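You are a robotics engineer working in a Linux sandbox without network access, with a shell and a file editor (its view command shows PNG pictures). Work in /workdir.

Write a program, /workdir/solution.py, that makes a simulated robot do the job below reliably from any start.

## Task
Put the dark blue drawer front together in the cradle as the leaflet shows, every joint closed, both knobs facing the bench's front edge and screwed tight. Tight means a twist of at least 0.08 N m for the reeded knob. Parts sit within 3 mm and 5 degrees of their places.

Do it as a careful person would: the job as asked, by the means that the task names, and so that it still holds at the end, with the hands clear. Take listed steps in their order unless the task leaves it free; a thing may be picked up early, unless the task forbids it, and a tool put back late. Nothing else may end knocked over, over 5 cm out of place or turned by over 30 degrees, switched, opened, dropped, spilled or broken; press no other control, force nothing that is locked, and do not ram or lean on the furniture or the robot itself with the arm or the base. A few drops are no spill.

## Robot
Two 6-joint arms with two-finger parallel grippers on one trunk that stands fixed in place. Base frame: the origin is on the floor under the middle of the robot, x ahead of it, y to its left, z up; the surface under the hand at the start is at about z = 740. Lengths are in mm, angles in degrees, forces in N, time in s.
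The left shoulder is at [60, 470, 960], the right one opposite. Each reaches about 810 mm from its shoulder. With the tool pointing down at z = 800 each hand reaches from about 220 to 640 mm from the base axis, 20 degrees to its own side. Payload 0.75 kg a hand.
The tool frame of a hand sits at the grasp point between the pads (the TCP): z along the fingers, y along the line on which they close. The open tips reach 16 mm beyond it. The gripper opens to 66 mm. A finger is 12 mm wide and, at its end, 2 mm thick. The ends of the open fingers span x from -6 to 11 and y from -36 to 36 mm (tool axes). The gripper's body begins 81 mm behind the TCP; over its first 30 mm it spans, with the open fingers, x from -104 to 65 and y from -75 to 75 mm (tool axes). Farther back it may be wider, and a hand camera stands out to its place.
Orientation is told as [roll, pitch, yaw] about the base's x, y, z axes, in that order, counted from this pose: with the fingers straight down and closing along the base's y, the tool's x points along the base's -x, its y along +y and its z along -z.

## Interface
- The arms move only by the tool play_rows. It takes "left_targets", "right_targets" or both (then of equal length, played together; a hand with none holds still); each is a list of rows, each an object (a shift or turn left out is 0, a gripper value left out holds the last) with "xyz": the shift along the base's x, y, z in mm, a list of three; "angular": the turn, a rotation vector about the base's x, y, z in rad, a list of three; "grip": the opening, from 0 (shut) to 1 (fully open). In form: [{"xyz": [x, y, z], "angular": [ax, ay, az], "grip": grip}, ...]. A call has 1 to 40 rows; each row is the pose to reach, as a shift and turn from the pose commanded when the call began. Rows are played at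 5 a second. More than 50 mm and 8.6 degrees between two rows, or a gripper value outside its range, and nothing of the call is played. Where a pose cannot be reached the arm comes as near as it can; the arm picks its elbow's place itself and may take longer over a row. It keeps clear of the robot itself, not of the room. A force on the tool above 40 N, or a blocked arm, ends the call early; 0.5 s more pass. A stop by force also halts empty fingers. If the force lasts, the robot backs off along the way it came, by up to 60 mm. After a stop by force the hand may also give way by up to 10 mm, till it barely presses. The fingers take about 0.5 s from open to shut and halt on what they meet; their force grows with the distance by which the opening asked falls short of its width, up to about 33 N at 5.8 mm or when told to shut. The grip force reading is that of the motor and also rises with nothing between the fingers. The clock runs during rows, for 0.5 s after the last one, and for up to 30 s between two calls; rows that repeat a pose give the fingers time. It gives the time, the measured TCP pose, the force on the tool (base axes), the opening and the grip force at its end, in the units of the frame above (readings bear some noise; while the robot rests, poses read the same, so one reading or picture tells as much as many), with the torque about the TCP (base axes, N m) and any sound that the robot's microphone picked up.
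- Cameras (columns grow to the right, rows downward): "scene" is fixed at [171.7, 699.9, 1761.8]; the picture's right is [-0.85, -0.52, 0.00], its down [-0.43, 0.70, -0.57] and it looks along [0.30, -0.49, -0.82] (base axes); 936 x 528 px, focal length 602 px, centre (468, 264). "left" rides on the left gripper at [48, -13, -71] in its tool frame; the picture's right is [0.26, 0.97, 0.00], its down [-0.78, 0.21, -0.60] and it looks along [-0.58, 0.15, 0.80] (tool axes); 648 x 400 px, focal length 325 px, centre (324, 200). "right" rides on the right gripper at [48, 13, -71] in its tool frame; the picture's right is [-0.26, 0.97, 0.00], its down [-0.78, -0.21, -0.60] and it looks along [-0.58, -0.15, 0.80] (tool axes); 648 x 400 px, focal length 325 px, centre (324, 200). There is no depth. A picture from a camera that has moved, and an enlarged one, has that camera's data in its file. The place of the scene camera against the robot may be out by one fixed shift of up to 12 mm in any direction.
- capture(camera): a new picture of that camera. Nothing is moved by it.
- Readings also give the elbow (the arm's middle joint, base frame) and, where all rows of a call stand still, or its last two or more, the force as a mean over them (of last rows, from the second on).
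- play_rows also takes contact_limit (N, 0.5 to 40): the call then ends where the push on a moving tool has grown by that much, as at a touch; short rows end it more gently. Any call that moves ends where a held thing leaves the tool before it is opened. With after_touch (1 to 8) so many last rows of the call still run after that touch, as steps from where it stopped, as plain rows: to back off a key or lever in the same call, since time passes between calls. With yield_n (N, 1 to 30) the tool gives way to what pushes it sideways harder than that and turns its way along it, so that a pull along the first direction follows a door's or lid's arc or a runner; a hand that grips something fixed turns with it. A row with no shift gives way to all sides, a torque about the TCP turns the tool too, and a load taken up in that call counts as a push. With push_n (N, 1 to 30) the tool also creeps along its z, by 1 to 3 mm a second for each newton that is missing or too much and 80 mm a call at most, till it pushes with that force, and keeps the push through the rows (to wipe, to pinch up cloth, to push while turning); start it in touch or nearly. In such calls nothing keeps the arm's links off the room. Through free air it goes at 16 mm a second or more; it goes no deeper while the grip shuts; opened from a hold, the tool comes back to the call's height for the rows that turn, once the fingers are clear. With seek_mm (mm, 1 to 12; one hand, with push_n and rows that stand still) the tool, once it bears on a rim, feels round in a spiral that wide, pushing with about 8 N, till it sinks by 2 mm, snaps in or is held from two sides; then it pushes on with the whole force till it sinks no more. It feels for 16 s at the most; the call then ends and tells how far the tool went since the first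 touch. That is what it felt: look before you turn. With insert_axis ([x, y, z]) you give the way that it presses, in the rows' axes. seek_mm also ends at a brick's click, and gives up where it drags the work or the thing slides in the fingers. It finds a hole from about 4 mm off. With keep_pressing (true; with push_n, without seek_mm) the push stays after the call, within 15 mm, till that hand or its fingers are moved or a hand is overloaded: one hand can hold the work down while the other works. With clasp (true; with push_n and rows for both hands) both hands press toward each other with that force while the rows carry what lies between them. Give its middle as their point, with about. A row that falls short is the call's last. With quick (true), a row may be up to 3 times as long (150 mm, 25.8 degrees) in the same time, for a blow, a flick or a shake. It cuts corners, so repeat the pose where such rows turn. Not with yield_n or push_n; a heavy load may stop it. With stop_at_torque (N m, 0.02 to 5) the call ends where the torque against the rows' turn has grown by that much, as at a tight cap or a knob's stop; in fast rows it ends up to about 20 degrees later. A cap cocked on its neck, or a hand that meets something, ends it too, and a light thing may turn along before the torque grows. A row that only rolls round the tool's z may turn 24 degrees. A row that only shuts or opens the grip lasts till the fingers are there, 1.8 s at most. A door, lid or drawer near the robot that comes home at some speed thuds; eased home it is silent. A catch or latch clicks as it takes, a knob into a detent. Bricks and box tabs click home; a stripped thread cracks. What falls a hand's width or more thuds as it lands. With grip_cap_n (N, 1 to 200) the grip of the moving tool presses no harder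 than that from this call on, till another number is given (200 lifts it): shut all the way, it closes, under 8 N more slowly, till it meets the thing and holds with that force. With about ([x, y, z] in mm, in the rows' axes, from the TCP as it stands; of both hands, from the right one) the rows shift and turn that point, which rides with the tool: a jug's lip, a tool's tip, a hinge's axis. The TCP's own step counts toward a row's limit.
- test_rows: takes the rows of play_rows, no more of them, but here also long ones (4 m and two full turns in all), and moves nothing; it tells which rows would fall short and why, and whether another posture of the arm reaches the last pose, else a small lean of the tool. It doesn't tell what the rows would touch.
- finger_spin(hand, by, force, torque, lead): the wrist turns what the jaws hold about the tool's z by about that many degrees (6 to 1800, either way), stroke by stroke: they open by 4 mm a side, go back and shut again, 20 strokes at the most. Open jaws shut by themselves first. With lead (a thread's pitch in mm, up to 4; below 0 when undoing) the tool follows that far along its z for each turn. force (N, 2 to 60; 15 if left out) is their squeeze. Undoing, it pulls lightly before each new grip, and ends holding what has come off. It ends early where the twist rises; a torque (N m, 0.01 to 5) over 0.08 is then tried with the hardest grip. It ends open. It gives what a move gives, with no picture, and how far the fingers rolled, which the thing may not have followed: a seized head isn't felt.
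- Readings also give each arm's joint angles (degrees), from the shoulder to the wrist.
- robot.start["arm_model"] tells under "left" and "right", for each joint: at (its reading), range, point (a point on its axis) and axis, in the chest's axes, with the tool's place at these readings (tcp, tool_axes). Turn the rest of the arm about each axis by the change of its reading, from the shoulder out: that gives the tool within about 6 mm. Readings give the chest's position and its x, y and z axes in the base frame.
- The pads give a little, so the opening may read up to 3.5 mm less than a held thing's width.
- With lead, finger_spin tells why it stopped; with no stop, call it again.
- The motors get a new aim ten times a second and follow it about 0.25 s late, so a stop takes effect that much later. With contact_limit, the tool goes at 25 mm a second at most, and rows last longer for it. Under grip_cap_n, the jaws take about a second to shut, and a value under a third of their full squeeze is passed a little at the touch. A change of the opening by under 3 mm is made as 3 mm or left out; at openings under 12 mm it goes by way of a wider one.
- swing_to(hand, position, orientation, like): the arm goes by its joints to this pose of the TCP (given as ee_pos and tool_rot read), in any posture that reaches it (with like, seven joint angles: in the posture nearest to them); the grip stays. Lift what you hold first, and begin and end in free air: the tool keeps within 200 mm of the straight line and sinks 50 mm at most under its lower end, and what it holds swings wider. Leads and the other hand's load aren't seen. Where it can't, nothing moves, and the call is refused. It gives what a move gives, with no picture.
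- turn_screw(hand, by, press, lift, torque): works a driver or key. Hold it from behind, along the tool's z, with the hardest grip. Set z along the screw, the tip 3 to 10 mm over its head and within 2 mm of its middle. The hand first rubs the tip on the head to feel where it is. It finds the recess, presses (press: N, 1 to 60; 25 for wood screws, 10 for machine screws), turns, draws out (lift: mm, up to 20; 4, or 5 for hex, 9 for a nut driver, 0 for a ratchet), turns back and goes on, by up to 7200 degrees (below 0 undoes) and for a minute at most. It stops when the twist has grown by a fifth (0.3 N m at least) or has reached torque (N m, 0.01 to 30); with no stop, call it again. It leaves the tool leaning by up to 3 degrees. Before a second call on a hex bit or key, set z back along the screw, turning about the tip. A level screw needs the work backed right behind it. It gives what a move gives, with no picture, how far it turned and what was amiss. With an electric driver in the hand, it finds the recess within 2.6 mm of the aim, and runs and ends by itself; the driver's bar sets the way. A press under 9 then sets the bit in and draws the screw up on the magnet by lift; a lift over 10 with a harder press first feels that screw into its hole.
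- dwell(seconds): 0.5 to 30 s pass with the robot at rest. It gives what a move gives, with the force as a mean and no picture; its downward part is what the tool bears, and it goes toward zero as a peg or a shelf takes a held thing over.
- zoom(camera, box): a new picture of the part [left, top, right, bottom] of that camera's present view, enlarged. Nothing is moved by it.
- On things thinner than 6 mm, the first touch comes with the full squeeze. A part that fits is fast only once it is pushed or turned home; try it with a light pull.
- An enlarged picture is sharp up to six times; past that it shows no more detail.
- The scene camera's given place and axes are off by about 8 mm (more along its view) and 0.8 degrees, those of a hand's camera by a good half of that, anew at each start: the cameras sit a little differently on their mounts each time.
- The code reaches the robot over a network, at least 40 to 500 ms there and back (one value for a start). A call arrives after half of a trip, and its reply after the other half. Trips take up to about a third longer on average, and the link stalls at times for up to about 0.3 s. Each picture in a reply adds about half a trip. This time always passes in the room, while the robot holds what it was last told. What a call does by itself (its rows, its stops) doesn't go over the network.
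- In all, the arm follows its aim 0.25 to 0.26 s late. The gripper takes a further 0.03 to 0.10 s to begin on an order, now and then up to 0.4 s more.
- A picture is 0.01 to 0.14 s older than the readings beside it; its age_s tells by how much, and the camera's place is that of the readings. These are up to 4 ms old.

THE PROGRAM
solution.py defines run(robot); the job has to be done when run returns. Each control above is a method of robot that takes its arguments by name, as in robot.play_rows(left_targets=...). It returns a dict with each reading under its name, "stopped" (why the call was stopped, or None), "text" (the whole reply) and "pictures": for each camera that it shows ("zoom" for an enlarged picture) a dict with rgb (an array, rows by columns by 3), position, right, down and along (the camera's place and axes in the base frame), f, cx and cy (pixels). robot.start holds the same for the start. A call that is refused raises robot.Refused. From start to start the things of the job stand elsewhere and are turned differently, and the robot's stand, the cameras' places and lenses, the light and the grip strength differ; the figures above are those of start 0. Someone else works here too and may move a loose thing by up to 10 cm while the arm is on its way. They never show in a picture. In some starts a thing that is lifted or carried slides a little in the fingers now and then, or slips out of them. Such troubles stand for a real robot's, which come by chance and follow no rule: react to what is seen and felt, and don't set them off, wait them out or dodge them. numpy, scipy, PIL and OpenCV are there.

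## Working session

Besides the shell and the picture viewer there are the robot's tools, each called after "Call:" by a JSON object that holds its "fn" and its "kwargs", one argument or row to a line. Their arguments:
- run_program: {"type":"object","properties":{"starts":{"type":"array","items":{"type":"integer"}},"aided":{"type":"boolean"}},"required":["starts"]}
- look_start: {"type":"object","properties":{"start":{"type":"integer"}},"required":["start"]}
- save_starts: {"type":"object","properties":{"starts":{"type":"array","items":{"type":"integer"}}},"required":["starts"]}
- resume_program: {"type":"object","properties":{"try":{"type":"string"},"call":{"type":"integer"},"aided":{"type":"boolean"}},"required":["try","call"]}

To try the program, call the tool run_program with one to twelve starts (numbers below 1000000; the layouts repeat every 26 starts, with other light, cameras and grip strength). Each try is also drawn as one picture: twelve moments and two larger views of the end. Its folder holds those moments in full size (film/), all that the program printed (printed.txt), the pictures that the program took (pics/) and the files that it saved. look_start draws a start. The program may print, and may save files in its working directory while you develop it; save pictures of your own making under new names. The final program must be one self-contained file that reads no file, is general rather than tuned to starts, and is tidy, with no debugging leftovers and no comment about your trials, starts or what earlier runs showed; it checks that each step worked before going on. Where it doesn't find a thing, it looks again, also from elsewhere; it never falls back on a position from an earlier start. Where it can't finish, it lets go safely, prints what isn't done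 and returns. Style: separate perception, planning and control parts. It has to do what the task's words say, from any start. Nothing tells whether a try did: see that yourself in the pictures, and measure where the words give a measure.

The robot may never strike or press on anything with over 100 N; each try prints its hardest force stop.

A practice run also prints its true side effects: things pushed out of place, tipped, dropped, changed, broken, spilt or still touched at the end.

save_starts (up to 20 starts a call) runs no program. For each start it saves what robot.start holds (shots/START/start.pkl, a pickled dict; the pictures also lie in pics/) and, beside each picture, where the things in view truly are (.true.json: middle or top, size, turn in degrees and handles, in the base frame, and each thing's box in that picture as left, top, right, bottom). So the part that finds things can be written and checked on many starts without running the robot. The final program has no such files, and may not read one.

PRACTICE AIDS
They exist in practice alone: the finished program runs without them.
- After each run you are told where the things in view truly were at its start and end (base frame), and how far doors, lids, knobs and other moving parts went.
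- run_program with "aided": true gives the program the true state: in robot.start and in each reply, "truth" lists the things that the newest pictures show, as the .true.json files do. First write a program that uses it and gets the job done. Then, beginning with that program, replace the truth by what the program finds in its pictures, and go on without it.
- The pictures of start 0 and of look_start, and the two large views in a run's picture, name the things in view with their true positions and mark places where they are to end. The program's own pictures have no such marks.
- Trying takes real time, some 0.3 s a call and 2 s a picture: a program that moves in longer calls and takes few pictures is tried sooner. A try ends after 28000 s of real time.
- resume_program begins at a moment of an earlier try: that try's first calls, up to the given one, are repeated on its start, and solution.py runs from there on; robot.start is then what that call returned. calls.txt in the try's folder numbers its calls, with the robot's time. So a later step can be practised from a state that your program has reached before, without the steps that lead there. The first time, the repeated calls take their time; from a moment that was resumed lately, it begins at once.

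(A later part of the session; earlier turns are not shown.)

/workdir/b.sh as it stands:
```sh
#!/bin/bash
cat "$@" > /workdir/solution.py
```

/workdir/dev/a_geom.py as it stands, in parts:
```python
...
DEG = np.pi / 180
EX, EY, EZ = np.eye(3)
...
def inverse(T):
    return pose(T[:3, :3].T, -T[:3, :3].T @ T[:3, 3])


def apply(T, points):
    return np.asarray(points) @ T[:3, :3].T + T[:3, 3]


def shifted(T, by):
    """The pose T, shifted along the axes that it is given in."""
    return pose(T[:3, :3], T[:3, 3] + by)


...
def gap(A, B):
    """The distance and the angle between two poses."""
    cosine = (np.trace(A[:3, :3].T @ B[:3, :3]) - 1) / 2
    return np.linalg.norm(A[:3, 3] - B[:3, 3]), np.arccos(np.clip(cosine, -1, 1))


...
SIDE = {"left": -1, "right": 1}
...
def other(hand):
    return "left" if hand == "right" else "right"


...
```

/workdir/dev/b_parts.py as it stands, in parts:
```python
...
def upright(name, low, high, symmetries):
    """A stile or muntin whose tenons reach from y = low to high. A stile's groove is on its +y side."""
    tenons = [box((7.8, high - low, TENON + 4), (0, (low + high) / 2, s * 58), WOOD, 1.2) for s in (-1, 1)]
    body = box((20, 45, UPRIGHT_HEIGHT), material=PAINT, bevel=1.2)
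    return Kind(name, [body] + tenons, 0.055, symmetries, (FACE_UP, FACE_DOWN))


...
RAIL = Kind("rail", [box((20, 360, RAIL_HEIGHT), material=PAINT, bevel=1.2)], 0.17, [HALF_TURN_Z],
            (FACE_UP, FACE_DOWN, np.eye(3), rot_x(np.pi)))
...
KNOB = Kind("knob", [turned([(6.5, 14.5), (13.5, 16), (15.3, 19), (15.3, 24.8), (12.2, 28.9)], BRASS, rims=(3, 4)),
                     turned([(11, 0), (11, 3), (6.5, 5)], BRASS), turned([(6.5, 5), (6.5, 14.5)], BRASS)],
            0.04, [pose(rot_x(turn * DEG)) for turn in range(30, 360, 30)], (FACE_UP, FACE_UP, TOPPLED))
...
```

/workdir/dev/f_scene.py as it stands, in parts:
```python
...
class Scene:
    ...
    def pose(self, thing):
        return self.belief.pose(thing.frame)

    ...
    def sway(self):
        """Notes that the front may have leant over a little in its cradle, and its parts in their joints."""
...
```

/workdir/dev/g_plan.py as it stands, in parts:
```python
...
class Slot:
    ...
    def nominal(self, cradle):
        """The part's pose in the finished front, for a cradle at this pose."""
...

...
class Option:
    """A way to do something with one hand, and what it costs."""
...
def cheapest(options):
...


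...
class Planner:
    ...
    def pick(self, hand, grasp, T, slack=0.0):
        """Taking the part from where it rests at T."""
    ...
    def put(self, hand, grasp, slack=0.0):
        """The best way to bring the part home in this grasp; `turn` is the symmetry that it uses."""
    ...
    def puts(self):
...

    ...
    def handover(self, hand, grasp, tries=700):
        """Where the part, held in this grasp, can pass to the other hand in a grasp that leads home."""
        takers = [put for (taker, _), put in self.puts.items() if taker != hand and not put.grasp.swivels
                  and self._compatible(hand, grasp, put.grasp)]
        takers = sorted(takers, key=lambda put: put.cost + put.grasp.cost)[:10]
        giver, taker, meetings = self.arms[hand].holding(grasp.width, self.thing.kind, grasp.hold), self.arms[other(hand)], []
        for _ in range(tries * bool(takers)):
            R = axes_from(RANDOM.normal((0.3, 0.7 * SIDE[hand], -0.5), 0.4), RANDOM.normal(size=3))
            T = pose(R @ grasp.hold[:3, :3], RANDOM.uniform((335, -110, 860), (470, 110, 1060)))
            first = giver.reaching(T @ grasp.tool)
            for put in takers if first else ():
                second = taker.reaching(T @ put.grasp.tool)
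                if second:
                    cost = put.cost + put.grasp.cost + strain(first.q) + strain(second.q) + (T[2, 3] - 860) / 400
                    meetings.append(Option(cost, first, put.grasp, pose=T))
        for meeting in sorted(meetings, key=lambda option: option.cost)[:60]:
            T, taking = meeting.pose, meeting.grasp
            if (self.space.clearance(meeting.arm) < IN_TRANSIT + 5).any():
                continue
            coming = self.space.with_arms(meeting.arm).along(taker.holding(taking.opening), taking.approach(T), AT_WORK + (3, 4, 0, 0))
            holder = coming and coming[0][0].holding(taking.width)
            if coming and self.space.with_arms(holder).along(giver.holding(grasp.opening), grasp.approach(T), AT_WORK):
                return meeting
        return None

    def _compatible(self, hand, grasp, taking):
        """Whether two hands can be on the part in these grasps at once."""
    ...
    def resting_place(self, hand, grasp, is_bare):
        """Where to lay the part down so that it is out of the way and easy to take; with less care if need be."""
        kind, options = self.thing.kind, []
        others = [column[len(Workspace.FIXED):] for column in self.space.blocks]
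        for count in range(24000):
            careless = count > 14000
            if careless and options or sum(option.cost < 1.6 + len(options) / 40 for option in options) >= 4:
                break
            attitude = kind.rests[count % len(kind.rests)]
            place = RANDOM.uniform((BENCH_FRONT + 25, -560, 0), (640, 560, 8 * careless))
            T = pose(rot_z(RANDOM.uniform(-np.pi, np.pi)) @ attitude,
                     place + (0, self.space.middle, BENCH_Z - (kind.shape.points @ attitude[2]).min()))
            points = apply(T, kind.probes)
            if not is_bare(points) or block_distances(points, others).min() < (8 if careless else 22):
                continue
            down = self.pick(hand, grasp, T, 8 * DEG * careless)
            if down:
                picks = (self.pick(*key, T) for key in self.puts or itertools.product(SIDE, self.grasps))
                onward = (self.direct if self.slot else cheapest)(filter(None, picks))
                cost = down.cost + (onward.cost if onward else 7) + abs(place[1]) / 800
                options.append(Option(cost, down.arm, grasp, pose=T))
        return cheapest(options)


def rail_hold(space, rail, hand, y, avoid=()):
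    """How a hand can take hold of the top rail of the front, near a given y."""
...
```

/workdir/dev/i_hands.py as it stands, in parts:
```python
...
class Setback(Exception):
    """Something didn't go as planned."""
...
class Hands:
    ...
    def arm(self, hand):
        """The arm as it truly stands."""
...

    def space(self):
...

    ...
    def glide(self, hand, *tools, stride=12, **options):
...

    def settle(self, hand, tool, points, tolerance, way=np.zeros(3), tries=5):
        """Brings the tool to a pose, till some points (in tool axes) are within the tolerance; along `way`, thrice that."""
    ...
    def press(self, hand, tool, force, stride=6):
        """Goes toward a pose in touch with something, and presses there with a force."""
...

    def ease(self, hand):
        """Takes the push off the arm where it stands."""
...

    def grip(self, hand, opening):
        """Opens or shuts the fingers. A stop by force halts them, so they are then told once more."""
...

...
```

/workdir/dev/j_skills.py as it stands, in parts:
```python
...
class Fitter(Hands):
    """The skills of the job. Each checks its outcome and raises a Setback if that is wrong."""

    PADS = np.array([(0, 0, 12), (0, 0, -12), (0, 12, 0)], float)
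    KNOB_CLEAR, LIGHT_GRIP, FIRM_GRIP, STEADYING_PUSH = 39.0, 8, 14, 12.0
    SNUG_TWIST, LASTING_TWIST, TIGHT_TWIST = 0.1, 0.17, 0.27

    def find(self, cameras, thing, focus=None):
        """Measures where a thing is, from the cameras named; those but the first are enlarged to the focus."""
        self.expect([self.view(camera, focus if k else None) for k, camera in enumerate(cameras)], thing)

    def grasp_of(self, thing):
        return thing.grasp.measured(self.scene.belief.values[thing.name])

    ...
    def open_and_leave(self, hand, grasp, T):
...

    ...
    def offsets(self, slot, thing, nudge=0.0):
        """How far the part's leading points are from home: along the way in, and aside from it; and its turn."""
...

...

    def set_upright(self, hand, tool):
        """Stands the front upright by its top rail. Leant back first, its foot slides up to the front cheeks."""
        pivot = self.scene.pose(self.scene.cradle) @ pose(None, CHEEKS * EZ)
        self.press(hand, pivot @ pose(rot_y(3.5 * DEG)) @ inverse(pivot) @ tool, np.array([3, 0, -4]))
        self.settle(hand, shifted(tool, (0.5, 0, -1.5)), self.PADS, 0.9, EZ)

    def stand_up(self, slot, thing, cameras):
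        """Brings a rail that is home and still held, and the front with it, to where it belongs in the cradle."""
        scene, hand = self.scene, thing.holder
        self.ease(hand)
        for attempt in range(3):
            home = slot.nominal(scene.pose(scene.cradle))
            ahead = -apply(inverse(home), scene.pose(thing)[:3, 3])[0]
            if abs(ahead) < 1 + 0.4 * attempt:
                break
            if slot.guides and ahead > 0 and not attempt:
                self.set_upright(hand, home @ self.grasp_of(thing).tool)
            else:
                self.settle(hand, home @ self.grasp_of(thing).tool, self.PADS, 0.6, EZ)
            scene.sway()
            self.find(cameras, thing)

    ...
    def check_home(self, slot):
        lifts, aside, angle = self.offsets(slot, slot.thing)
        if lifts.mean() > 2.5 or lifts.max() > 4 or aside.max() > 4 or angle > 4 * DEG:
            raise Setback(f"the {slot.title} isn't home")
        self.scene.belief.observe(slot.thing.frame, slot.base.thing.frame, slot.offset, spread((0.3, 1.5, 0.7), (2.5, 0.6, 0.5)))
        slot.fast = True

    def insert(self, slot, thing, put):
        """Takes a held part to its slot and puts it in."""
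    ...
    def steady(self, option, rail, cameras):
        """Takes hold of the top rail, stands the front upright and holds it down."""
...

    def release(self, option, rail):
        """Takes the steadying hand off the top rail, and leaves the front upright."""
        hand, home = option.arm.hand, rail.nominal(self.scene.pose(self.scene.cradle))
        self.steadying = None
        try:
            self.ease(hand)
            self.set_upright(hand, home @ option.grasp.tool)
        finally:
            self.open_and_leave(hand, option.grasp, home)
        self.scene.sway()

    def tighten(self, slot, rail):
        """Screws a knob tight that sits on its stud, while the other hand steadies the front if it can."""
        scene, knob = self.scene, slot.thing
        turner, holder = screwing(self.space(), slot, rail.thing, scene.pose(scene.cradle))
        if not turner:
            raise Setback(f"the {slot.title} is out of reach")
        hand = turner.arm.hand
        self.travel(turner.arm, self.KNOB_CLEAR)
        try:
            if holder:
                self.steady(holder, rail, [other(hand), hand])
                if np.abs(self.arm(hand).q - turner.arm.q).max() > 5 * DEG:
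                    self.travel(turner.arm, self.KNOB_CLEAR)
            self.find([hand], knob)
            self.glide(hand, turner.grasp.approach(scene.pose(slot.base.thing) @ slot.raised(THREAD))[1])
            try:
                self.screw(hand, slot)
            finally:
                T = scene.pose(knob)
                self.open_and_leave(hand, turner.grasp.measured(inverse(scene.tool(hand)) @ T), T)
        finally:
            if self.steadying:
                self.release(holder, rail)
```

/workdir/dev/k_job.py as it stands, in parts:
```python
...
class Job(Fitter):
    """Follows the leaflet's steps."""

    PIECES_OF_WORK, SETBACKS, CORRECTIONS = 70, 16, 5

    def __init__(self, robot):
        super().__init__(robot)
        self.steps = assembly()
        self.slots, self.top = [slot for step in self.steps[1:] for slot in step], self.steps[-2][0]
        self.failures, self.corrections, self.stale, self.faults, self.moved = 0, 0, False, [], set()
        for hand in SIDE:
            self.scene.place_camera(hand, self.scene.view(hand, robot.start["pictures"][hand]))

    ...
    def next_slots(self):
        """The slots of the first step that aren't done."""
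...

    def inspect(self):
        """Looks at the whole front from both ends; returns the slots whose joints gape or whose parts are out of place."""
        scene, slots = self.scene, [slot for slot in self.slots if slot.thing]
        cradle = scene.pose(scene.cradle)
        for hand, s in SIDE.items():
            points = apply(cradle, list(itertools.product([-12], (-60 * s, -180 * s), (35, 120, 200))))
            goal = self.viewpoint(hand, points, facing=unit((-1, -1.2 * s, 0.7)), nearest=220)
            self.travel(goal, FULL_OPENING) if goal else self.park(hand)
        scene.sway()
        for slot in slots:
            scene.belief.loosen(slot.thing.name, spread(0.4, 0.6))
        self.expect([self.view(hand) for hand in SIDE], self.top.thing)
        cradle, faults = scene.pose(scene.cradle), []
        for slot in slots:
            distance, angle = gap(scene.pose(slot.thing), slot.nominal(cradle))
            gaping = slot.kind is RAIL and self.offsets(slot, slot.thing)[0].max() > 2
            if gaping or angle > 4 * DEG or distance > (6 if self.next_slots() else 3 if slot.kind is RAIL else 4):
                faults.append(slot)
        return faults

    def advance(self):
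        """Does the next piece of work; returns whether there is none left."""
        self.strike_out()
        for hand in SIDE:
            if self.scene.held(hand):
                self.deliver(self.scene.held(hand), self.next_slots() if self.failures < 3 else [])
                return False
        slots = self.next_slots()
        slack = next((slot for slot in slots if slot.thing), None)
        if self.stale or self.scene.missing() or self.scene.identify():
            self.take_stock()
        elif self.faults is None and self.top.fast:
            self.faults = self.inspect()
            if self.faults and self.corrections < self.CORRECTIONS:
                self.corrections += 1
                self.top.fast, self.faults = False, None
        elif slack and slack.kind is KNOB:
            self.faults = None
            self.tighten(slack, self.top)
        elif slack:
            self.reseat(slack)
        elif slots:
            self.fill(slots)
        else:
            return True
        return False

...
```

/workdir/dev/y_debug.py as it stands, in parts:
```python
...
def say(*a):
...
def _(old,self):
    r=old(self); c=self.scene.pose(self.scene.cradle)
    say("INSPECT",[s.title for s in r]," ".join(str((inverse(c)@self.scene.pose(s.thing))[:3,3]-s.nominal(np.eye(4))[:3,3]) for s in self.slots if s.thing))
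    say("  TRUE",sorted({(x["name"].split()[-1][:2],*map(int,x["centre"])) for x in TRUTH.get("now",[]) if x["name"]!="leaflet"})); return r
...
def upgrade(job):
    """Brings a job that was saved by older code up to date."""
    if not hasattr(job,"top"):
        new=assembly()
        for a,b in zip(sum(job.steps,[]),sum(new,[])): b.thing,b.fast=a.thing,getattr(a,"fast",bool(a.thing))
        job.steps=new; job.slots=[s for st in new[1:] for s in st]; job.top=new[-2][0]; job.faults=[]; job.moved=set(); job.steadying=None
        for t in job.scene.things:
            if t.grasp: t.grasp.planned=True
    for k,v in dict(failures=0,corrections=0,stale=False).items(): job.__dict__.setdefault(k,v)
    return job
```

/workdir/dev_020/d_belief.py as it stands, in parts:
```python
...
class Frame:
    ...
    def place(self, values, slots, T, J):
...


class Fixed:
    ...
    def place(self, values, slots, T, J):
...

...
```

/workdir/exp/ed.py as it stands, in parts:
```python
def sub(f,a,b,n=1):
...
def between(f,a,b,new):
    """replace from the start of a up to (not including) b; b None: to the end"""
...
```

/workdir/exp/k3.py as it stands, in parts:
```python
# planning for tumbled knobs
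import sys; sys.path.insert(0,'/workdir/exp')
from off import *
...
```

Call:
{"fn": "resume_program", "kwargs": {
  "try": "020_start3",
  "call": 758,
  "aided": true
}}

```text
start 3: the program ran to its end; ended at 1400 s after 80 calls; force stops 0; side effects: none; picture: runs/021_start3/film.png
truly, at the start (base frame, mm): frame rail middle [417.0, 59.0, 762.0], turned -89.0 degrees; frame rail middle [340.0, 62.0, 750.0], turned -96.0 degrees; frame stile middle [311.0, 400.0, 750.0], turned -5.0 degrees; frame muntin middle [395.0, 405.0, 750.0], turned -2.0 degrees; frame stile middle [507.0, 419.0, 750.0], turned -24.0 degrees; infill panel middle [365.0, -213.0, 764.0], turned -90.0 degrees; infill panel middle [581.0, -137.0, 758.0], turned -123.0 degrees; reeded knob middle [509.0, 564.0, 754.0], turned -40.0 degrees; reeded knob middle [431.0, -416.0, 754.0], turned 140.0 degrees; leaflet middle [732.0, 324.0, 873.0], turned -80.0 degrees
truly, at the end (base frame, mm): frame rail middle [472.0, 91.0, 774.0], turned -90.0 degrees; frame rail middle [472.0, 91.0, 920.0], turned -90.0 degrees; frame stile middle [472.0, -66.0, 847.0], turned 90.0 degrees; frame muntin middle [472.0, 91.0, 847.0], turned -90.0 degrees; frame stile middle [472.0, 249.0, 847.0], turned -90.0 degrees; infill panel middle [466.0, 13.0, 846.0], turned -90.0 degrees; infill panel middle [466.0, 171.0, 846.0], turned -90.0 degrees; reeded knob middle [453.0, 13.0, 846.0], turned -90.0 degrees; leaflet middle [732.0, 324.0, 873.0], turned -80.0 degrees
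resumed /workdir/runs/020_start3/state0758_t1188.10.pkl
```

```bash
cd /workdir; cut -c1-250 runs/021_start3/log.txt
```

```text
[758 1188] hold left w20 at[  0.  -5. -12.] z[0.  0.3 0.9] x[ 0.   0.9 -0.3]
[760 1195]    T start rail [([471.0, 91.0, 775.0], 0), ([467.0, 91.0, 920.0], 178)] kn [450.0] tool [ -9.3 -10.9 -60.7] F [-1.  1.  2.]
[762 1195]     look rail 37 d1.3/0.6 122/134 80/92 83/92   ERR [0.  8.5 0.3]
[764 1198]     look rail 37 d0.7/0.2 28/31 42/42   ERR [-0.2  8.6  1. ]
[767 1200]    T in rail [([471.0, 91.0, 774.0], 0), ([467.0, 91.0, 920.0], 178)] kn [451.0] tool [ -0.7  -5.  -11.8] F [ 3. -3.  4.]
[769 1203]    T pushed 7 1 rail [([473.0, 91.0, 775.0], 3), ([486.0, 91.0, 920.0], 175)] kn [460.0] tool [ 21.3  -8.7 -10.9] F [-8.  5.  0.]
[771 1208]    T back 1 rail [([471.0, 91.0, 774.0], 0), ([472.0, 91.0, 920.0], 180)] kn [453.0] tool [ 0.6 -5.7 -8.4] F [15. -9.  2.]
[773 1217]    T dwell rail [([471.0, 91.0, 774.0], 0), ([472.0, 91.0, 920.0], 180)] kn [453.0] tool [ 0.6 -5.7 -8.4] F [15. -9.  2.]
[775 1219]    T pushed -6 1 rail [([471.0, 91.0, 775.0], 1), ([463.0, 91.0, 920.0], 177)] kn [449.0] tool [-18.6  -2.3 -10.1] F [14. -9. -1.]
[777 1222]    T back 2 rail [([472.0, 91.0, 775.0], 0), ([467.0, 91.0, 920.0], 178)] kn [451.0] tool [ -0.3  -5.  -10.9] F [-13.   9.  -3.]
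[779 1226]    T spoilt rail [([472.0, 91.0, 775.0], 0), ([467.0, 91.0, 920.0], 178)] kn [451.0] tool [ -0.3  -5.  -10.9] F [-13.   9.  -3.]
[781 1228]    T pushed 4 0 rail [([473.0, 91.0, 775.0], 1), ([477.0, 91.0, 920.0], 178)] kn [456.0] tool [ 12.7  -4.5 -11.2] F [-15.   9.  -3.]
[783 1232]    T back 1 rail [([472.0, 91.0, 774.0], 0), ([469.0, 91.0, 920.0], 179)] kn [452.0] tool [-0.3 -4.8 -9.1] F [ 15. -11.   2.]
[785 1241]    T dwell rail [([472.0, 91.0, 774.0], 0), ([469.0, 91.0, 920.0], 179)] kn [452.0] tool [-0.3 -4.8 -9.1] F [ 15. -11.   2.]
[787 1243]    T pushed -6 1 rail [([471.0, 91.0, 775.0], 2), ([461.0, 91.0, 920.0], 176)] kn [448.0] tool [-20.3  -0.2 -11.4] F [ 12. -10.  -1.]
[789 1246]    T back 2 rail [([472.0, 91.0, 775.0], 0), ([467.0, 91.0, 920.0], 178)] kn [451.0] tool [  0.7  -5.  -13.2] F [-14.   9.  -4.]
[791 1250]    T spoilt rail [([472.0, 91.0, 775.0], 0), ([467.0, 91.0, 920.0], 178)] kn [451.0] tool [  0.7  -5.  -13.2] F [-14.   9.  -4.]
[793 1253]    T pushed 7 3 rail [([473.0, 91.0, 775.0], 4), ([491.0, 92.0, 919.0], 173)] kn [462.0] tool [ 25.3 -12.2 -12.5] F [-17.   7.  -1.]
[795 1259]    T back 1 rail [([471.0, 91.0, 774.0], 0), ([472.0, 91.0, 920.0], 180)] kn [453.0] tool [ -0.6  -4.2 -10.6] F [ 15. -10.   1.]
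[797 1268]    T dwell rail [([471.0, 91.0, 774.0], 0), ([472.0, 91.0, 920.0], 180)] kn [453.0] tool [ -0.6  -4.2 -10.6] F [ 15. -10.   1.]
[799 1270]    T pushed -6 1 rail [([471.0, 91.0, 775.0], 1), ([463.0, 91.0, 920.0], 177)] kn [449.0] tool [-18.2  -2.1 -10.9] F [12. -8. -1.]
[801 1273]    T back 2 rail [([472.0, 91.0, 775.0], 0), ([467.0, 91.0, 920.0], 178)] kn [451.0] tool [  0.3  -5.8 -10.9] F [-14.  10.  -2.]
[803 1277]    T spoilt rail [([472.0, 91.0, 775.0], 0), ([467.0, 91.0, 920.0], 178)] kn [451.0] tool [  0.3  -5.8 -10.9] F [-14.  10.  -2.]
[805 1279]    T pushed 7 1 rail [([473.0, 91.0, 775.0], 3), ([485.0, 92.0, 920.0], 175)] kn [460.0] tool [ 19.8  -6.8 -13.6] F [-15.   9.  -2.]
[807 1282]    T back 4 rail [([472.0, 91.0, 774.0], 0), ([472.0, 91.0, 920.0], 180)] kn [453.0] tool [  1.3  -3.9 -11. ] F [ 15. -10.   2.]
[809 1291]    T dwell rail [([472.0, 91.0, 774.0], 0), ([472.0, 91.0, 920.0], 180)] kn [453.0] tool [  1.3  -3.9 -11. ] F [ 15. -10.   2.]
[811 1293]    T pushed -6 1 rail [([471.0, 91.0, 775.0], 2), ([460.0, 91.0, 920.0], 175)] kn [447.0] tool [-21.4  -1.6 -11.8] F [12. -9.  1.]
[813 1296]    T back 2 rail [([472.0, 91.0, 775.0], 0), ([467.0, 91.0, 920.0], 178)] kn [451.0] tool [  0.3  -5.1 -11.7] F [-14.   9.  -3.]
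[815 1300]    T spoilt rail [([472.0, 91.0, 775.0], 0), ([467.0, 91.0, 920.0], 178)] kn [451.0] tool [  0.3  -5.1 -11.7] F [-14.   9.  -3.]
[817 1303]    T pushed 10 2 rail [([473.0, 91.0, 775.0], 4), ([490.0, 92.0, 919.0], 173)] kn [462.0] tool [ 25.3  -9.  -13.1] F [-17.  10.  -2.]
[819 1309]    T back 1 rail [([471.0, 91.0, 774.0], 0), ([472.0, 91.0, 920.0], 180)] kn [453.0] tool [ -0.1  -3.9 -10.9] F [ 15. -11.   1.]
[821 1318]    T dwell rail [([471.0, 91.0, 774.0], 0), ([472.0, 91.0, 920.0], 180)] kn [453.0] tool [ -0.1  -3.9 -10.9] F [ 15. -11.   1.]
[823 1320]    T pushed -6 1 rail [([471.0, 91.0, 775.0], 2), ([461.0, 91.0, 920.0], 176)] kn [448.0] tool [-20.1  -1.5 -12. ] F [11. -7. -1.]
[825 1323]    T back 2 rail [([472.0, 91.0, 775.0], 1), ([463.0, 91.0, 920.0], 177)] kn [449.0] tool [ -1.5  -5.  -13. ] F [-11.   7.  -1.]
[827 1327]    T spoilt rail [([472.0, 91.0, 775.0], 1), ([464.0, 91.0, 920.0], 177)] kn [450.0] tool [ -1.5  -5.  -13. ] F [-11.   7.  -1.]
[829 1330]    T pushed 7 1 rail [([473.0, 91.0, 775.0], 3), ([485.0, 91.0, 920.0], 175)] kn [460.0] tool [ 19.3  -6.5 -13. ] F [-13.   8.  -1.]
[831 1335]    T back 1 rail [([472.0, 91.0, 774.0], 0), ([472.0, 91.0, 920.0], 180)] kn [453.0] tool [  0.7  -5.  -10.7] F [ 16. -10.   0.]
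[834 1338]    T left rail [([472.0, 91.0, 774.0], 0), ([472.0, 91.0, 920.0], 180)] kn [453.0] tool [ -0.2 -14.  -58.1] F [-1. -0. -6.]
[836 1369]    T 30 s rail [([472.0, 91.0, 774.0], 0), ([472.0, 91.0, 920.0], 180)] kn [453.0] tool [ -0.2 -14.  -58.1] F [-1. -0. -6.]
[838 1400]    T 60 s rail [([472.0, 91.0, 774.0], 0), ([472.0, 91.0, 920.0], 180)] kn [453.0] tool [ -0.2 -14.  -58.1] F [-1. -0. -6.]
```

```bash
cd /workdir && python3 - <<'E'
import sys; sys.path.insert(0,'/workdir/exp')
from ed import *
between('j_skills.py','    def set_upright(self, hand, tool):','    def stand_up(','')
sub('j_skills.py','''            ahead = -apply(inverse(home), scene.pose(thing)[:3, 3])[0]
            if abs(ahead) < 1 + 0.4 * attempt:
                break
            if slot.guides and ahead > 0 and not attempt:
                self.set_upright(hand, home @ self.grasp_of(thing).tool)
            else:
                self.settle(hand, home @ self.grasp_of(thing).tool, self.PADS, 0.6, EZ)
''','''            if abs(apply(inverse(home), scene.pose(thing)[:3, 3])[0]) < 1 + 0.4 * attempt:
                break
            self.settle(hand, home @ self.grasp_of(thing).tool, self.PADS, 0.6, EZ)
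''')
sub('j_skills.py','aside.max() > 4 or angle > 4 * DEG','aside.max() > 8 or angle > 6 * DEG')
between('j_skills.py','    def release(self, option, rail):','    def tighten(','''    def release(self, option, rail):
        """Takes the steadying hand off the top rail, and leaves the front upright.

        One finger leans the front back, so that its foot slides up to the front cheeks, and lets it down gently.
        """
        hand, grasp, home = option.arm.hand, option.grasp, rail.nominal(self.scene.pose(self.scene.cradle))
        self.steadying = None
        try:
            self.ease(hand)
            self.grip(hand, grasp.opening)
            self.press(hand, shifted(home @ grasp.tool, self.LEAN_BACK * EX), self.LEANING_PUSH * EX, stride=3)
            self.glide(hand, home @ grasp.tool, stride=2)
        finally:
            self.open_and_leave(hand, grasp, home)
        self.scene.sway()

    def straighten(self, rail):
        """Stands the front upright by the middle of its top rail."""
        holder = cheapest(rail_hold(self.space(), rail.thing, hand, self.middle) for hand in SIDE)
        if not holder:
            raise Setback(f"the {rail.title} is out of reach")
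        try:
            self.steady(holder, rail, [holder.arm.hand, other(holder.arm.hand)])
        finally:
            if self.steadying:
                self.release(holder, rail)

''')
sub('j_skills.py','''    KNOB_CLEAR, LIGHT_GRIP, FIRM_GRIP, STEADYING_PUSH = 39.0, 8, 14, 12.0
''','''    KNOB_CLEAR, LIGHT_GRIP, FIRM_GRIP = 39.0, 8, 14
    STEADYING_PUSH, LEANING_PUSH, LEAN_BACK = 12.0, 1.0, 16.0
''')
sub('k_job.py','''    PIECES_OF_WORK, SETBACKS, CORRECTIONS = 70, 16, 5''','''    PIECES_OF_WORK, SETBACKS, CORRECTIONS = 70, 16, 3''')
sub('k_job.py','''        self.failures, self.corrections, self.stale, self.faults, self.moved = 0, 0, False, [], set()
''','''        self.failures = self.reseatings = self.straightenings = 0
        self.stale, self.faults, self.moved = False, [], set()
''')
between('k_job.py','''        cradle, faults = scene.pose(scene.cradle), []''','''    def advance(''','''        cradle, gaping, astray = scene.pose(scene.cradle), [], []
        for slot in slots:
            distance, angle = gap(scene.pose(slot.thing), slot.nominal(cradle))
            if slot.kind is RAIL and self.offsets(slot, slot.thing)[0].max() > 2.2:
                gaping.append(slot)
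            if distance > (3 if slot.kind is RAIL else 4) or angle > 5 * DEG:
                astray.append(slot)
        return gaping, astray, abs(apply(inverse(cradle), scene.pose(self.top.thing)[:3, 3])[0])

    def check_front(self):
        """Inspects the front, and corrects what can be corrected; it is then inspected again."""
        gaping, astray, lean = self.inspect()
        if gaping and self.reseatings < self.CORRECTIONS:
            self.reseatings += 1
            self.top.fast = False
        elif (astray or lean > 2) and not self.next_slots() and self.straightenings < self.CORRECTIONS:
            self.straightenings += 1
            self.straighten(self.top)
        else:
            self.faults = gaping + astray

''')
sub('k_job.py','''            self.faults = self.inspect()
            if self.faults and self.corrections < self.CORRECTIONS:
                self.corrections += 1
                self.top.fast, self.faults = False, None
''','''            self.check_front()
''')
sub('k_job.py','''        """Looks at the whole front from both ends; returns the slots whose joints gape or whose parts are out of place."""''',
'''        """Looks at the front from both ends; returns the slots that gape, those out of place, and its top's lean in mm."""''')
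sub('y_debug.py','''say("INSPECT",[s.title for s in r],''','''say("INSPECT",[s.title for s in r[0]],[s.title for s in r[1]],"%.1f"%r[2],''')
sub('y_debug.py','dict(failures=0,corrections=0,stale=False)','dict(failures=0,reseatings=0,straightenings=0,stale=False)')
E
cat exp/k3.py; time python3 exp/k3.py 0 2>&1 | cut -c1-220
```

```text
# planning for tumbled knobs
import sys; sys.path.insert(0,'/workdir/exp')
from off import *
job=upgrade(loads(open(glob.glob('runs/020_start7/state0392*')[0] if glob.glob('runs/020_start7/state0392*') else sorted(glob.glob('runs/020_start7/state03*'))[-2],'rb').read()))
S=job.scene; print(describe(S)); t=[k for k in S.loose('knob')][0]; slot=job.steps[-1][int(sys.argv[1])]
for xy in ((339,533),(420,400),(340,60),(400,-300),(580,-250))[::1]:
  for name,T in zip(['down']+list(range(0,360,30)),tumbled(KNOB,pose(FACE_UP,(*xy,740)))):
    if name in (30,60,120,150,210,240,300,330) and xy!=(420,400): continue
    sp=job.space().with_thing(t,T); t0=time.time(); P=Planner(sp,t,slot); o=P.best_pick(); s='%s %s: '%(xy,name)
    if o:
        g=o.grasp.squared or o.grasp; s+='%s %s c%.1f '%(o.arm.hand,gd(g),o.cost)
        if P.put(o.arm.hand,g,4*DEG): s+='PUT'
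        elif (m:=P.handover(o.arm.hand,g)): s+='PASS %s %.1f'%(gd(m.grasp),m.cost)
        else:
            r=P.resting_place(o.arm.hand,g,job.is_bare); s+='LAY %s'%(r and (r.pose[:3,3].round(),r.pose[2,0].round(1),round(r.cost,1)),)
    print(s,'%.0fs'%(time.time()-t0),flush=True)
pa8[514 -43 846] st12[ 514 -123  847] ra17[515  36 920] ra19[514  35 774] pa22[512 114 847] mu25[513  34 847] st31[513 192 848] cr35[515  35 740] kn39[ 413 -414  740] kn46[383 533 740]
(339, 533) down: left w30 at[-10.  -2.  -3.] z[-0.9  0.2  0.3] x[0.3 0.5 0.8] c6.6 LAY None 4s
(339, 533) 0: left w30 at[-22.  -0.   7.] z[ 0.  0. -1.] x[-1.  0.  0.] c7.0 LAY (array([335.,  31., 751.]), np.float64(-0.2), np.float64(8.1)) 5s
(339, 533) 90:  1s
(339, 533) 180: left w30 at[-28.  -0.   6.] z[ 0.7  0.  -0.7] x[0.7 0.  0.7] c6.6 LAY (array([493., 336., 740.]), np.float64(-1.0), np.float64(1.5)) 1s
(339, 533) 270:  1s
(420, 400) down: left w30 at[-11.  -0.  -0.] z[-1.  0.  0.] x[0. 0. 1.] c6.6 LAY None 4s
(420, 400) 0: left w30 at[-22.  -0.   7.] z[ 0.  0. -1.] x[-1.  0.  0.] c7.0 LAY (array([324., 102., 751.]), np.float64(-0.2), np.float64(8.1)) 5s
(420, 400) 30: left w30 at[-28.  -0.   6.] z[ 0.7  0.  -0.7] x[-0.7  0.  -0.7] c6.9 LAY (array([339., 327., 740.]), np.float64(-1.0), np.float64(1.7)) 2s
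(420, 400) 60: left w30 at[-28.  -0.   6.] z[ 0.7  0.  -0.7] x[-0.7  0.  -0.7] c6.5 LAY (array([390., 349., 740.]), np.float64(-1.0), np.float64(1.7)) 2s
(420, 400) 90: left w30 at[-28.  -0.   6.] z[ 0.7  0.  -0.7] x[-0.7  0.  -0.7] c6.5 LAY (array([355., 301., 740.]), np.float64(-1.0), np.float64(1.7)) 1s
(420, 400) 120: left w30 at[-24.  -0.   8.] z[ 0.3  0.  -1. ] x[1.  0.  0.3] c7.1 LAY (array([349., 584., 751.]), np.float64(-0.2), np.float64(3.9)) 5s
(420, 400) 150: left w30 at[-28.  -0.   6.] z[ 0.7  0.  -0.7] x[0.7 0.  0.7] c6.8 LAY (array([381., 244., 740.]), np.float64(-1.0), np.float64(1.4)) 1s
(420, 400) 180: left w30 at[-28.  -0.   6.] z[ 0.7  0.  -0.7] x[0.7 0.  0.7] c6.9 LAY (array([357., 245., 740.]), np.float64(-1.0), np.float64(1.4)) 1s
(420, 400) 210: left w30 at[-28.  -0.   6.] z[ 0.7  0.  -0.7] x[0.7 0.  0.7] c6.6 LAY (array([452., 332., 740.]), np.float64(-1.0), np.float64(1.5)) 1s
(420, 400) 240: left w30 at[-28.  -0.   6.] z[ 0.7  0.  -0.7] x[-0.7  0.  -0.7] c6.5 LAY (array([351., 168., 740.]), np.float64(-1.0), np.float64(1.5)) 1s
(420, 400) 270: left w30 at[-28.  -0.   6.] z[ 0.7  0.  -0.7] x[-0.7  0.  -0.7] c6.8 LAY (array([452., 354., 740.]), np.float64(-1.0), np.float64(1.8)) 1s
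(420, 400) 300: left w30 at[-29.  -0.   5.] z[ 0.8  0.  -0.6] x[-0.6  0.  -0.8] c6.7 LAY (array([375., 333., 740.]), np.float64(-1.0), np.float64(1.2)) 1s
(420, 400) 330: left w30 at[-22.  -0.   7.] z[ 0.  0. -1.] x[-1.  0.  0.] c7.0 LAY (array([333.,  85., 751.]), np.float64(-0.2), np.float64(8.1)) 5s
(340, 60) down: right w30 at[-10.  -4.   0.] z[-0.9  0.3 -0. ] x[-0.3 -0.9  0. ] c3.0 PASS w30 at[-30.  -0.  -3.] z[0.9 0.  0.3] x[ 0.3  0.  -0.9] 0.5 2s
(340, 60) 0: left w30 at[-24.  -0.   8.] z[ 0.3  0.  -1. ] x[-1.   0.  -0.3] c7.1 LAY (array([330.,  63., 751.]), np.float64(-0.2), np.float64(8.1)) 5s
(340, 60) 90: right w30 at[-28.  -0.   6.] z[ 0.7  0.  -0.7] x[-0.7  0.  -0.7] c6.9 LAY (array([355., -21., 740.]), np.float64(-1.0), np.float64(1.7)) 1s
(340, 60) 180: left w30 at[-22.  -0.   7.] z[ 0.  0. -1.] x[1. 0. 0.] c7.0 LAY (array([300.,  22., 751.]), np.float64(-0.2), np.float64(8.1)) 5s
(340, 60) 270: left w30 at[-29.  -0.   5.] z[ 0.8  0.  -0.6] x[-0.6  0.  -0.8] c6.7 LAY (array([388.,  26., 740.]), np.float64(-1.0), np.float64(1.2)) 1s
(400, -300) down: right w30 at[-11.  -0.  -0.] z[-1.  0.  0.] x[ 0. -1.  0.] c2.6 PASS w30 at[-30.  -0.   3.] z[ 0.9  0.  -0.3] x[0.3 0.  0.9] 0.6 2s
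(400, -300) 0: right w30 at[-22.  -0.   7.] z[ 0.  0. -1.] x[-1.  0.  0.] c7.0 LAY (array([346., -43., 751.]), np.float64(-0.2), np.float64(8.2)) 3s
(400, -300) 90: right w30 at[-28.  -0.   6.] z[ 0.7  0.  -0.7] x[-0.7  0.  -0.7] c6.5 LAY (array([345.,  27., 740.]), np.float64(-1.0), np.float64(1.7)) 1s
(400, -300) 180: right w30 at[-28.  -0.   6.] z[ 0.7  0.  -0.7] x[0.7 0.  0.7] c6.9 LAY (array([331., 111., 740.]), np.float64(-1.0), np.float64(1.8)) 1s
(400, -300) 270: right w30 at[-28.  -0.   6.] z[ 0.7  0.  -0.7] x[-0.7  0.  -0.7] c6.5 LAY (array([320., -13., 740.]), np.float64(-1.0), np.float64(2.4)) 1s
(580, -250) down: right w30 at[-10.  -4.   0.] z[-0.9  0.3 -0. ] x[ 0.3  0.9 -0. ] c3.1 PASS w30 at[-30.  -0.   3.] z[ 0.9  0.  -0.3] x[0.3 0.  0.9] 0.5 2s
(580, -250) 0: right w30 at[-29.  -0.   5.] z[ 0.8  0.  -0.6] x[-0.6  0.  -0.8] c7.4 LAY (array([390., -36., 740.]), np.float64(-1.0), np.float64(1.2)) 1s
(580, -250) 90: right w30 at[-28.  -0.   6.] z[ 0.7  0.  -0.7] x[-0.7  0.  -0.7] c6.9 LAY (array([380.,  60., 740.]), np.float64(-1.0), np.float64(1.8)) 1s
(580, -250) 180: right w30 at[-22.  -0.   7.] z[ 0.  0. -1.] x[1. 0. 0.] c7.4 LAY (array([313., -50., 751.]), np.float64(-0.2), np.float64(8.2)) 3s
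(580, -250) 270: right w30 at[-20.  -0.   8.] z[-0.3  0.  -1. ] x[ 1.   0.  -0.3] c7.5 LAY (array([337., -86., 751.]), np.float64(-0.2), np.float64(8.2)) 4s
real	1m16.834s
user	1m16.189s
sys	0m0.133s
```

```bash
cd /workdir && python3 - <<'E'
import sys; sys.path.insert(0,'/workdir/exp')
from ed import *
sub('g_plan.py','''        """Where the part, held in this grasp, can pass to the other hand in a grasp that leads home."""
        takers = [put for (taker, _), put in self.puts.items() if taker != hand and not put.grasp.swivels
                  and self._compatible(hand, grasp, put.grasp)]
        takers = sorted(takers, key=lambda put: put.cost + put.grasp.cost)[:10]
''','''        """Where the part, held in this grasp, can pass to the other hand in a grasp that leads home.

        A knob that only this hand can put home passes all the same, to be laid down the right way up.
        """
        takers = [put for (taker, _), put in self.puts.items() if taker != hand]
        if not takers and self.thing.kind is KNOB:
            takers = self.puts.values()
        takers = sorted((put for put in takers if not put.grasp.swivels and self._compatible(hand, grasp, put.grasp)),
                        key=lambda put: put.cost + put.grasp.cost)[:10]
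''')
sub('g_plan.py','''                picks = (self.pick(*key, T) for key in self.puts or itertools.product(SIDE, self.grasps))
                onward = (self.direct if self.slot else cheapest)(filter(None, picks))
                cost = down.cost + (onward.cost if onward else 7) + abs(place[1]) / 800
                options.append(Option(cost, down.arm, grasp, pose=T))
        return cheapest(options)
''','''                options.append(Option(down.cost + self.onward_cost(T) + abs(place[1]) / 800, down.arm, grasp, pose=T))
        return cheapest(options)

    def onward_cost(self, T):
        """What it costs to go on with the part from where it rests at T: home if that can be, or else a step nearer."""
        picks = filter(None, (self.pick(*key, T) for key in self.puts or itertools.product(SIDE, self.grasps)))
        onward = (self.direct if self.slot else cheapest)(picks)
        if onward:
            return onward.cost
        ways = {tuple(grasp.into) for _, grasp in self.puts}
        return 5 if any(self.pick(hand, grasp, T) for hand in SIDE for grasp in self.grasps if tuple(grasp.into) in ways) else 7
''')
E
sed -i 's/r.pose\[2,0\].round(1),round(r.cost,1))/float(r.pose[2,0].round(1)),round(np.degrees(np.arctan2(r.pose[1,0],r.pose[0,0]))),round(float(r.cost),1))/; s/and xy!=(420,400): continue/: continue/' exp/k3.py
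./b.sh dev/[a-z]_*.py; cat exp/off.py | head -20; (python3 exp/k3.py 0 2>&1 | cut -c1-220 > /tmp/k0.txt &  python3 exp/k3.py 1 2>&1 | cut -c1-220 > /tmp/k1.txt; wait); cat /tmp/k0.txt /tmp/k1.txt
```

```text
import os,sys,pickle,json,time,glob
for f in sorted(glob.glob('/workdir/'+os.environ.get('DEV','dev')+'/[a-y]_*.py')): exec(compile(open(f).read(),f,'exec'))
np.set_printoptions(precision=2,suppress=True,linewidth=190)
def overlay_k(rgb,E,shift=None,k=1,gam=0.7):
    im=cv2.resize((255*(rgb/255.)**gam).astype(np.uint8),None,fx=k,fy=k,interpolation=cv2.INTER_CUBIC)
    for e in E:
        sh=np.zeros_like(e.pixels) if shift is None else shift
        if hasattr(e,'offsets'): w,t=e.misfit(sh,np.full(len(sh),1.5))
        else: t=np.ones(len(sh))
        for u,n,tt,f in zip(e.pixels+sh,e.normal,t,e.firm):
            c=((0,255,0) if f else (0,220,255)) if tt>0.2 else (255,0,0)
            a=((u+0.5)*k-0.5); tn=np.array([n[1],-n[0]])*2*k
            cv2.line(im,tuple((16*(a-tn)).astype(int).tolist()),tuple((16*(a+tn)).astype(int).tolist()),c,1,cv2.LINE_AA,4)
    return im
def sheet(ims,cols,path='/tmp/a.png'):
    h=max(i.shape[0] for i in ims); w=max(i.shape[1] for i in ims)
    W=np.zeros((h*((len(ims)+cols-1)//cols),w*cols,3),np.uint8)
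    for k,i in enumerate(ims): W[k//cols*h:k//cols*h+i.shape[0],k%cols*w:k%cols*w+i.shape[1]]=i
    cv2.imwrite(path,W[...,::-1])
def truth(s):
pa8[514 -43 846] st12[ 514 -123  847] ra17[515  36 920] ra19[514  35 774] pa22[512 114 847] mu25[513  34 847] st31[513 192 848] cr35[515  35 740] kn39[ 413 -414  740] kn46[383 533 740]
(339, 533) down: left w30 at[-10.  -0.  -4.] z[-0.9  0.   0.3] x[0.3 0.  0.9] c2.9 PASS w30 at[-29.  -0.  -0.] z[1. 0. 0.] x[ 0. -1.  0.] 0.6 2s
(339, 533) 0: left w30 at[-22.  -0.   7.] z[ 0.  0. -1.] x[-1.  0.  0.] c7.0 LAY (array([310., 113., 751.]), -0.2, -112, 6.1) 6s
(339, 533) 90:  1s
(339, 533) 180: left w30 at[-28.  -0.   6.] z[ 0.7  0.  -0.7] x[0.7 0.  0.7] c6.6 LAY (array([369.,  43., 740.]), -1.0, 85, 1.2) 1s
(339, 533) 270:  1s
(420, 400) down: left w30 at[-11.  -0.  -0.] z[-1.  0.  0.] x[0. 0. 1.] c2.7 PASS w30 at[-29.  -0.  -0.] z[1. 0. 0.] x[ 0. -1.  0.] 0.6 2s
(420, 400) 0: left w30 at[-22.  -0.   7.] z[ 0.  0. -1.] x[-1.  0.  0.] c7.0 LAY (array([330.,  56., 751.]), -0.2, -132, 6.1) 6s
(420, 400) 90: left w30 at[-28.  -0.   6.] z[ 0.7  0.  -0.7] x[-0.7  0.  -0.7] c6.5 LAY (array([406., 269., 740.]), -1.0, 111, 1.7) 1s
(420, 400) 180: left w30 at[-28.  -0.   6.] z[ 0.7  0.  -0.7] x[0.7 0.  0.7] c6.9 LAY (array([594., 296., 740.]), -1.0, 128, 1.8) 1s
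(420, 400) 270: left w30 at[-28.  -0.   6.] z[ 0.7  0.  -0.7] x[-0.7  0.  -0.7] c6.8 LAY (array([421., 348., 740.]), -1.0, -101, 1.7) 1s
(340, 60) down: left w30 at[-11.  -0.  -0.] z[-1.  0.  0.] x[ 0.  0. -1.] c2.7 PASS w30 at[-30.   3.  -0.] z[ 0.9 -0.3  0. ] x[ 0.3  0.9 -0. ] 0.5 2s
(340, 60) 0: left w30 at[-24.  -0.   8.] z[ 0.3  0.  -1. ] x[-1.   0.  -0.3] c7.1 LAY (array([333.,  93., 751.]), -0.2, -94, 6.1) 7s
(340, 60) 90: right w30 at[-28.  -0.   6.] z[ 0.7  0.  -0.7] x[-0.7  0.  -0.7] c6.9 LAY (array([330., -70., 740.]), -1.0, -92, 2.0) 2s
(340, 60) 180: left w30 at[-22.  -0.   7.] z[ 0.  0. -1.] x[1. 0. 0.] c7.0 LAY (array([378.,  63., 751.]), -0.2, 105, 6.1) 5s
(340, 60) 270: left w30 at[-29.  -0.   5.] z[ 0.8  0.  -0.6] x[-0.6  0.  -0.8] c6.7 LAY (array([376.,  51., 740.]), -1.0, -159, 1.1) 1s
(400, -300) down: right w30 at[-11.  -0.  -0.] z[-1.  0.  0.] x[ 0. -1.  0.] c2.6 PASS w30 at[-30.  -0.   3.] z[ 0.9  0.  -0.3] x[0.3 0.  0.9] 0.6 2s
(400, -300) 0: right w30 at[-22.  -0.   7.] z[ 0.  0. -1.] x[-1.  0.  0.] c7.0 LAY (array([320., -53., 751.]), -0.2, -41, 6.2) 6s
(400, -300) 90: right w30 at[-28.  -0.   6.] z[ 0.7  0.  -0.7] x[-0.7  0.  -0.7] c6.5 LAY (array([340.,  50., 740.]), -1.0, -71, 1.7) 2s
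(400, -300) 180: right w30 at[-28.  -0.   6.] z[ 0.7  0.  -0.7] x[0.7 0.  0.7] c6.9 LAY (array([352., -46., 740.]), -1.0, 164, 1.5) 2s
(400, -300) 270: right w30 at[-28.  -0.   6.] z[ 0.7  0.  -0.7] x[-0.7  0.  -0.7] c6.5 LAY (array([365., -23., 740.]), -1.0, -70, 1.6) 2s
(580, -250) down: right w30 at[-10.  -0.   4.] z[-0.9  0.  -0.3] x[ 0.3  0.  -0.9] c3.1 PASS w30 at[-30.  -3.   0.] z[ 0.9  0.3 -0. ] x[ 0.3 -0.9  0. ] 0.6 2s
(580, -250) 0: right w30 at[-29.  -0.   5.] z[ 0.8  0.  -0.6] x[-0.6  0.  -0.8] c7.4 LAY (array([346.,  80., 740.]), -1.0, -86, 1.3) 1s
(580, -250) 90: right w30 at[-28.  -0.   6.] z[ 0.7  0.  -0.7] x[-0.7  0.  -0.7] c6.9 LAY (array([313., -50., 740.]), -1.0, -84, 1.7) 2s
(580, -250) 180: right w30 at[-22.  -0.   7.] z[ 0.  0. -1.] x[1. 0. 0.] c7.4 LAY (array([310., -52., 751.]), -0.2, -139, 6.2) 5s
(580, -250) 270: right w30 at[-20.  -0.   8.] z[-0.3  0.  -1. ] x[ 1.   0.  -0.3] c7.5 LAY (array([375., -68., 751.]), -0.2, -82, 6.3) 6s
pa8[514 -43 846] st12[ 514 -123  847] ra17[515  36 920] ra19[514  35 774] pa22[512 114 847] mu25[513  34 847] st31[513 192 848] cr35[515  35 740] kn39[ 413 -414  740] kn46[383 533 740]
(339, 533) down: left w30 at[-10.  -0.  -4.] z[-0.9  0.   0.3] x[0.3 0.  0.9] c3.2 PASS w30 at[-29.  -0.  -0.] z[1. 0. 0.] x[ 0. -1.  0.] 0.9 1s
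(339, 533) 0: left w30 at[-22.  -0.   7.] z[ 0.  0. -1.] x[-1.  0.  0.] c7.0 LAY (array([310., 113., 751.]), -0.2, -112, 6.1) 4s
(339, 533) 90:  1s
(339, 533) 180: left w30 at[-28.  -0.   6.] z[ 0.7  0.  -0.7] x[0.7 0.  0.7] c6.6 LAY (array([369.,  43., 740.]), -1.0, 85, 2.2) 1s
(339, 533) 270:  1s
(420, 400) down: left w30 at[-11.  -0.  -0.] z[-1.  0.  0.] x[ 0. -1.  0.] c3.1 PASS w30 at[-29.  -0.  -0.] z[1. 0. 0.] x[0. 0. 1.] 1.0 1s
(420, 400) 0: left w30 at[-22.  -0.   7.] z[ 0.  0. -1.] x[-1.  0.  0.] c7.0 LAY (array([324., 110., 751.]), -0.2, -134, 6.1) 4s
(420, 400) 90: left w30 at[-28.  -0.   6.] z[ 0.7  0.  -0.7] x[-0.7  0.  -0.7] c6.5 LAY (array([399., -45., 740.]), -1.0, 90, 2.6) 1s
(420, 400) 180: left w30 at[-28.  -0.   6.] z[ 0.7  0.  -0.7] x[0.7 0.  0.7] c6.9 LAY (array([335., -36., 740.]), -1.0, 69, 1.8) 1s
(420, 400) 270: left w30 at[-28.  -0.   6.] z[ 0.7  0.  -0.7] x[-0.7  0.  -0.7] c6.8 LAY (array([325.,  72., 740.]), -1.0, 58, 2.5) 1s
(340, 60) down: left w30 at[-11.  -0.  -0.] z[-1.  0.  0.] x[ 0.  1. -0.] c3.1 PASS w30 at[-29.  -0.  -0.] z[1. 0. 0.] x[0. 0. 1.] 1.0 2s
(340, 60) 0: left w30 at[-24.  -0.   8.] z[ 0.3  0.  -1. ] x[-1.   0.  -0.3] c7.1 LAY (array([326.,  78., 751.]), -0.2, 53, 6.1) 4s
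(340, 60) 90: right w30 at[-28.  -0.   6.] z[ 0.7  0.  -0.7] x[-0.7  0.  -0.7] c6.9 LAY (array([ 390., -106.,  740.]), -1.0, 150, 2.1) 2s
(340, 60) 180: left w30 at[-22.  -0.   7.] z[ 0.  0. -1.] x[1. 0. 0.] c7.0 LAY (array([304.,  80., 751.]), -0.2, -126, 6.1) 4s
(340, 60) 270: left w30 at[-29.  -0.   5.] z[ 0.8  0.  -0.6] x[-0.6  0.  -0.8] c6.7 LAY (array([ 353., -111.,  740.]), -1.0, 90, 2.0) 1s
(400, -300) down: right w30 at[-11.  -0.  -0.] z[-1.  0.  0.] x[0. 0. 1.] c3.1 PASS w30 at[-29.  -0.  -0.] z[1. 0. 0.] x[ 0. -1.  0.] 1.0 1s
(400, -300) 0: right w30 at[-22.  -0.   7.] z[ 0.  0. -1.] x[-1.  0.  0.] c7.0 LAY (array([325., -11., 751.]), -0.2, -83, 6.2) 7s
(400, -300) 90: right w30 at[-28.  -0.   6.] z[ 0.7  0.  -0.7] x[-0.7  0.  -0.7] c6.5 LAY (array([ 308., -219.,  740.]), -1.0, 112, 2.0) 2s
(400, -300) 180: right w30 at[-28.  -0.   6.] z[ 0.7  0.  -0.7] x[0.7 0.  0.7] c6.9 LAY (array([ 382., -148.,  740.]), -1.0, -75, 1.7) 1s
(400, -300) 270: right w30 at[-28.  -0.   6.] z[ 0.7  0.  -0.7] x[-0.7  0.  -0.7] c6.5 LAY (array([ 354., -152.,  740.]), -1.0, 140, 1.8) 2s
(580, -250) down: right w30 at[-10.  -0.   4.] z[-0.9  0.  -0.3] x[ 0.3  0.  -0.9] c3.5 PASS w30 at[-29.  -0.  -0.] z[1. 0. 0.] x[ 0.  1. -0.] 1.1 1s
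(580, -250) 0: right w30 at[-29.  -0.   5.] z[ 0.8  0.  -0.6] x[-0.6  0.  -0.8] c7.4 LAY (array([ 380., -150.,  740.]), -1.0, -74, 1.5) 1s
(580, -250) 90: right w30 at[-28.  -0.   6.] z[ 0.7  0.  -0.7] x[-0.7  0.  -0.7] c6.9 LAY (array([393., -59., 740.]), -1.0, -162, 2.3) 2s
(580, -250) 180: right w30 at[-22.  -0.   7.] z[ 0.  0. -1.] x[1. 0. 0.] c7.4 LAY (array([353., -53., 751.]), -0.2, -82, 6.2) 6s
(580, -250) 270: right w30 at[-20.  -0.   8.] z[-0.3  0.  -1. ] x[ 1.   0.  -0.3] c7.5 LAY (array([334., -64., 751.]), -0.2, -53, 6.2) 6s
```

```bash
cd /workdir && ./b.sh dev/[a-k]_*.py && python3 exp/names.py; ./b.sh dev/[a-z]_*.py && rm -rf dev_022 && cp -r dev dev_022
```

```text
used once: ['MORPH_OPEN', 'CHEEKS', 'BORDER_REPLICATE', 'BORDER_CONSTANT', 'OPENBLAS_NUM_THREADS']
no such method: []
long lines 2 lines 3047
```

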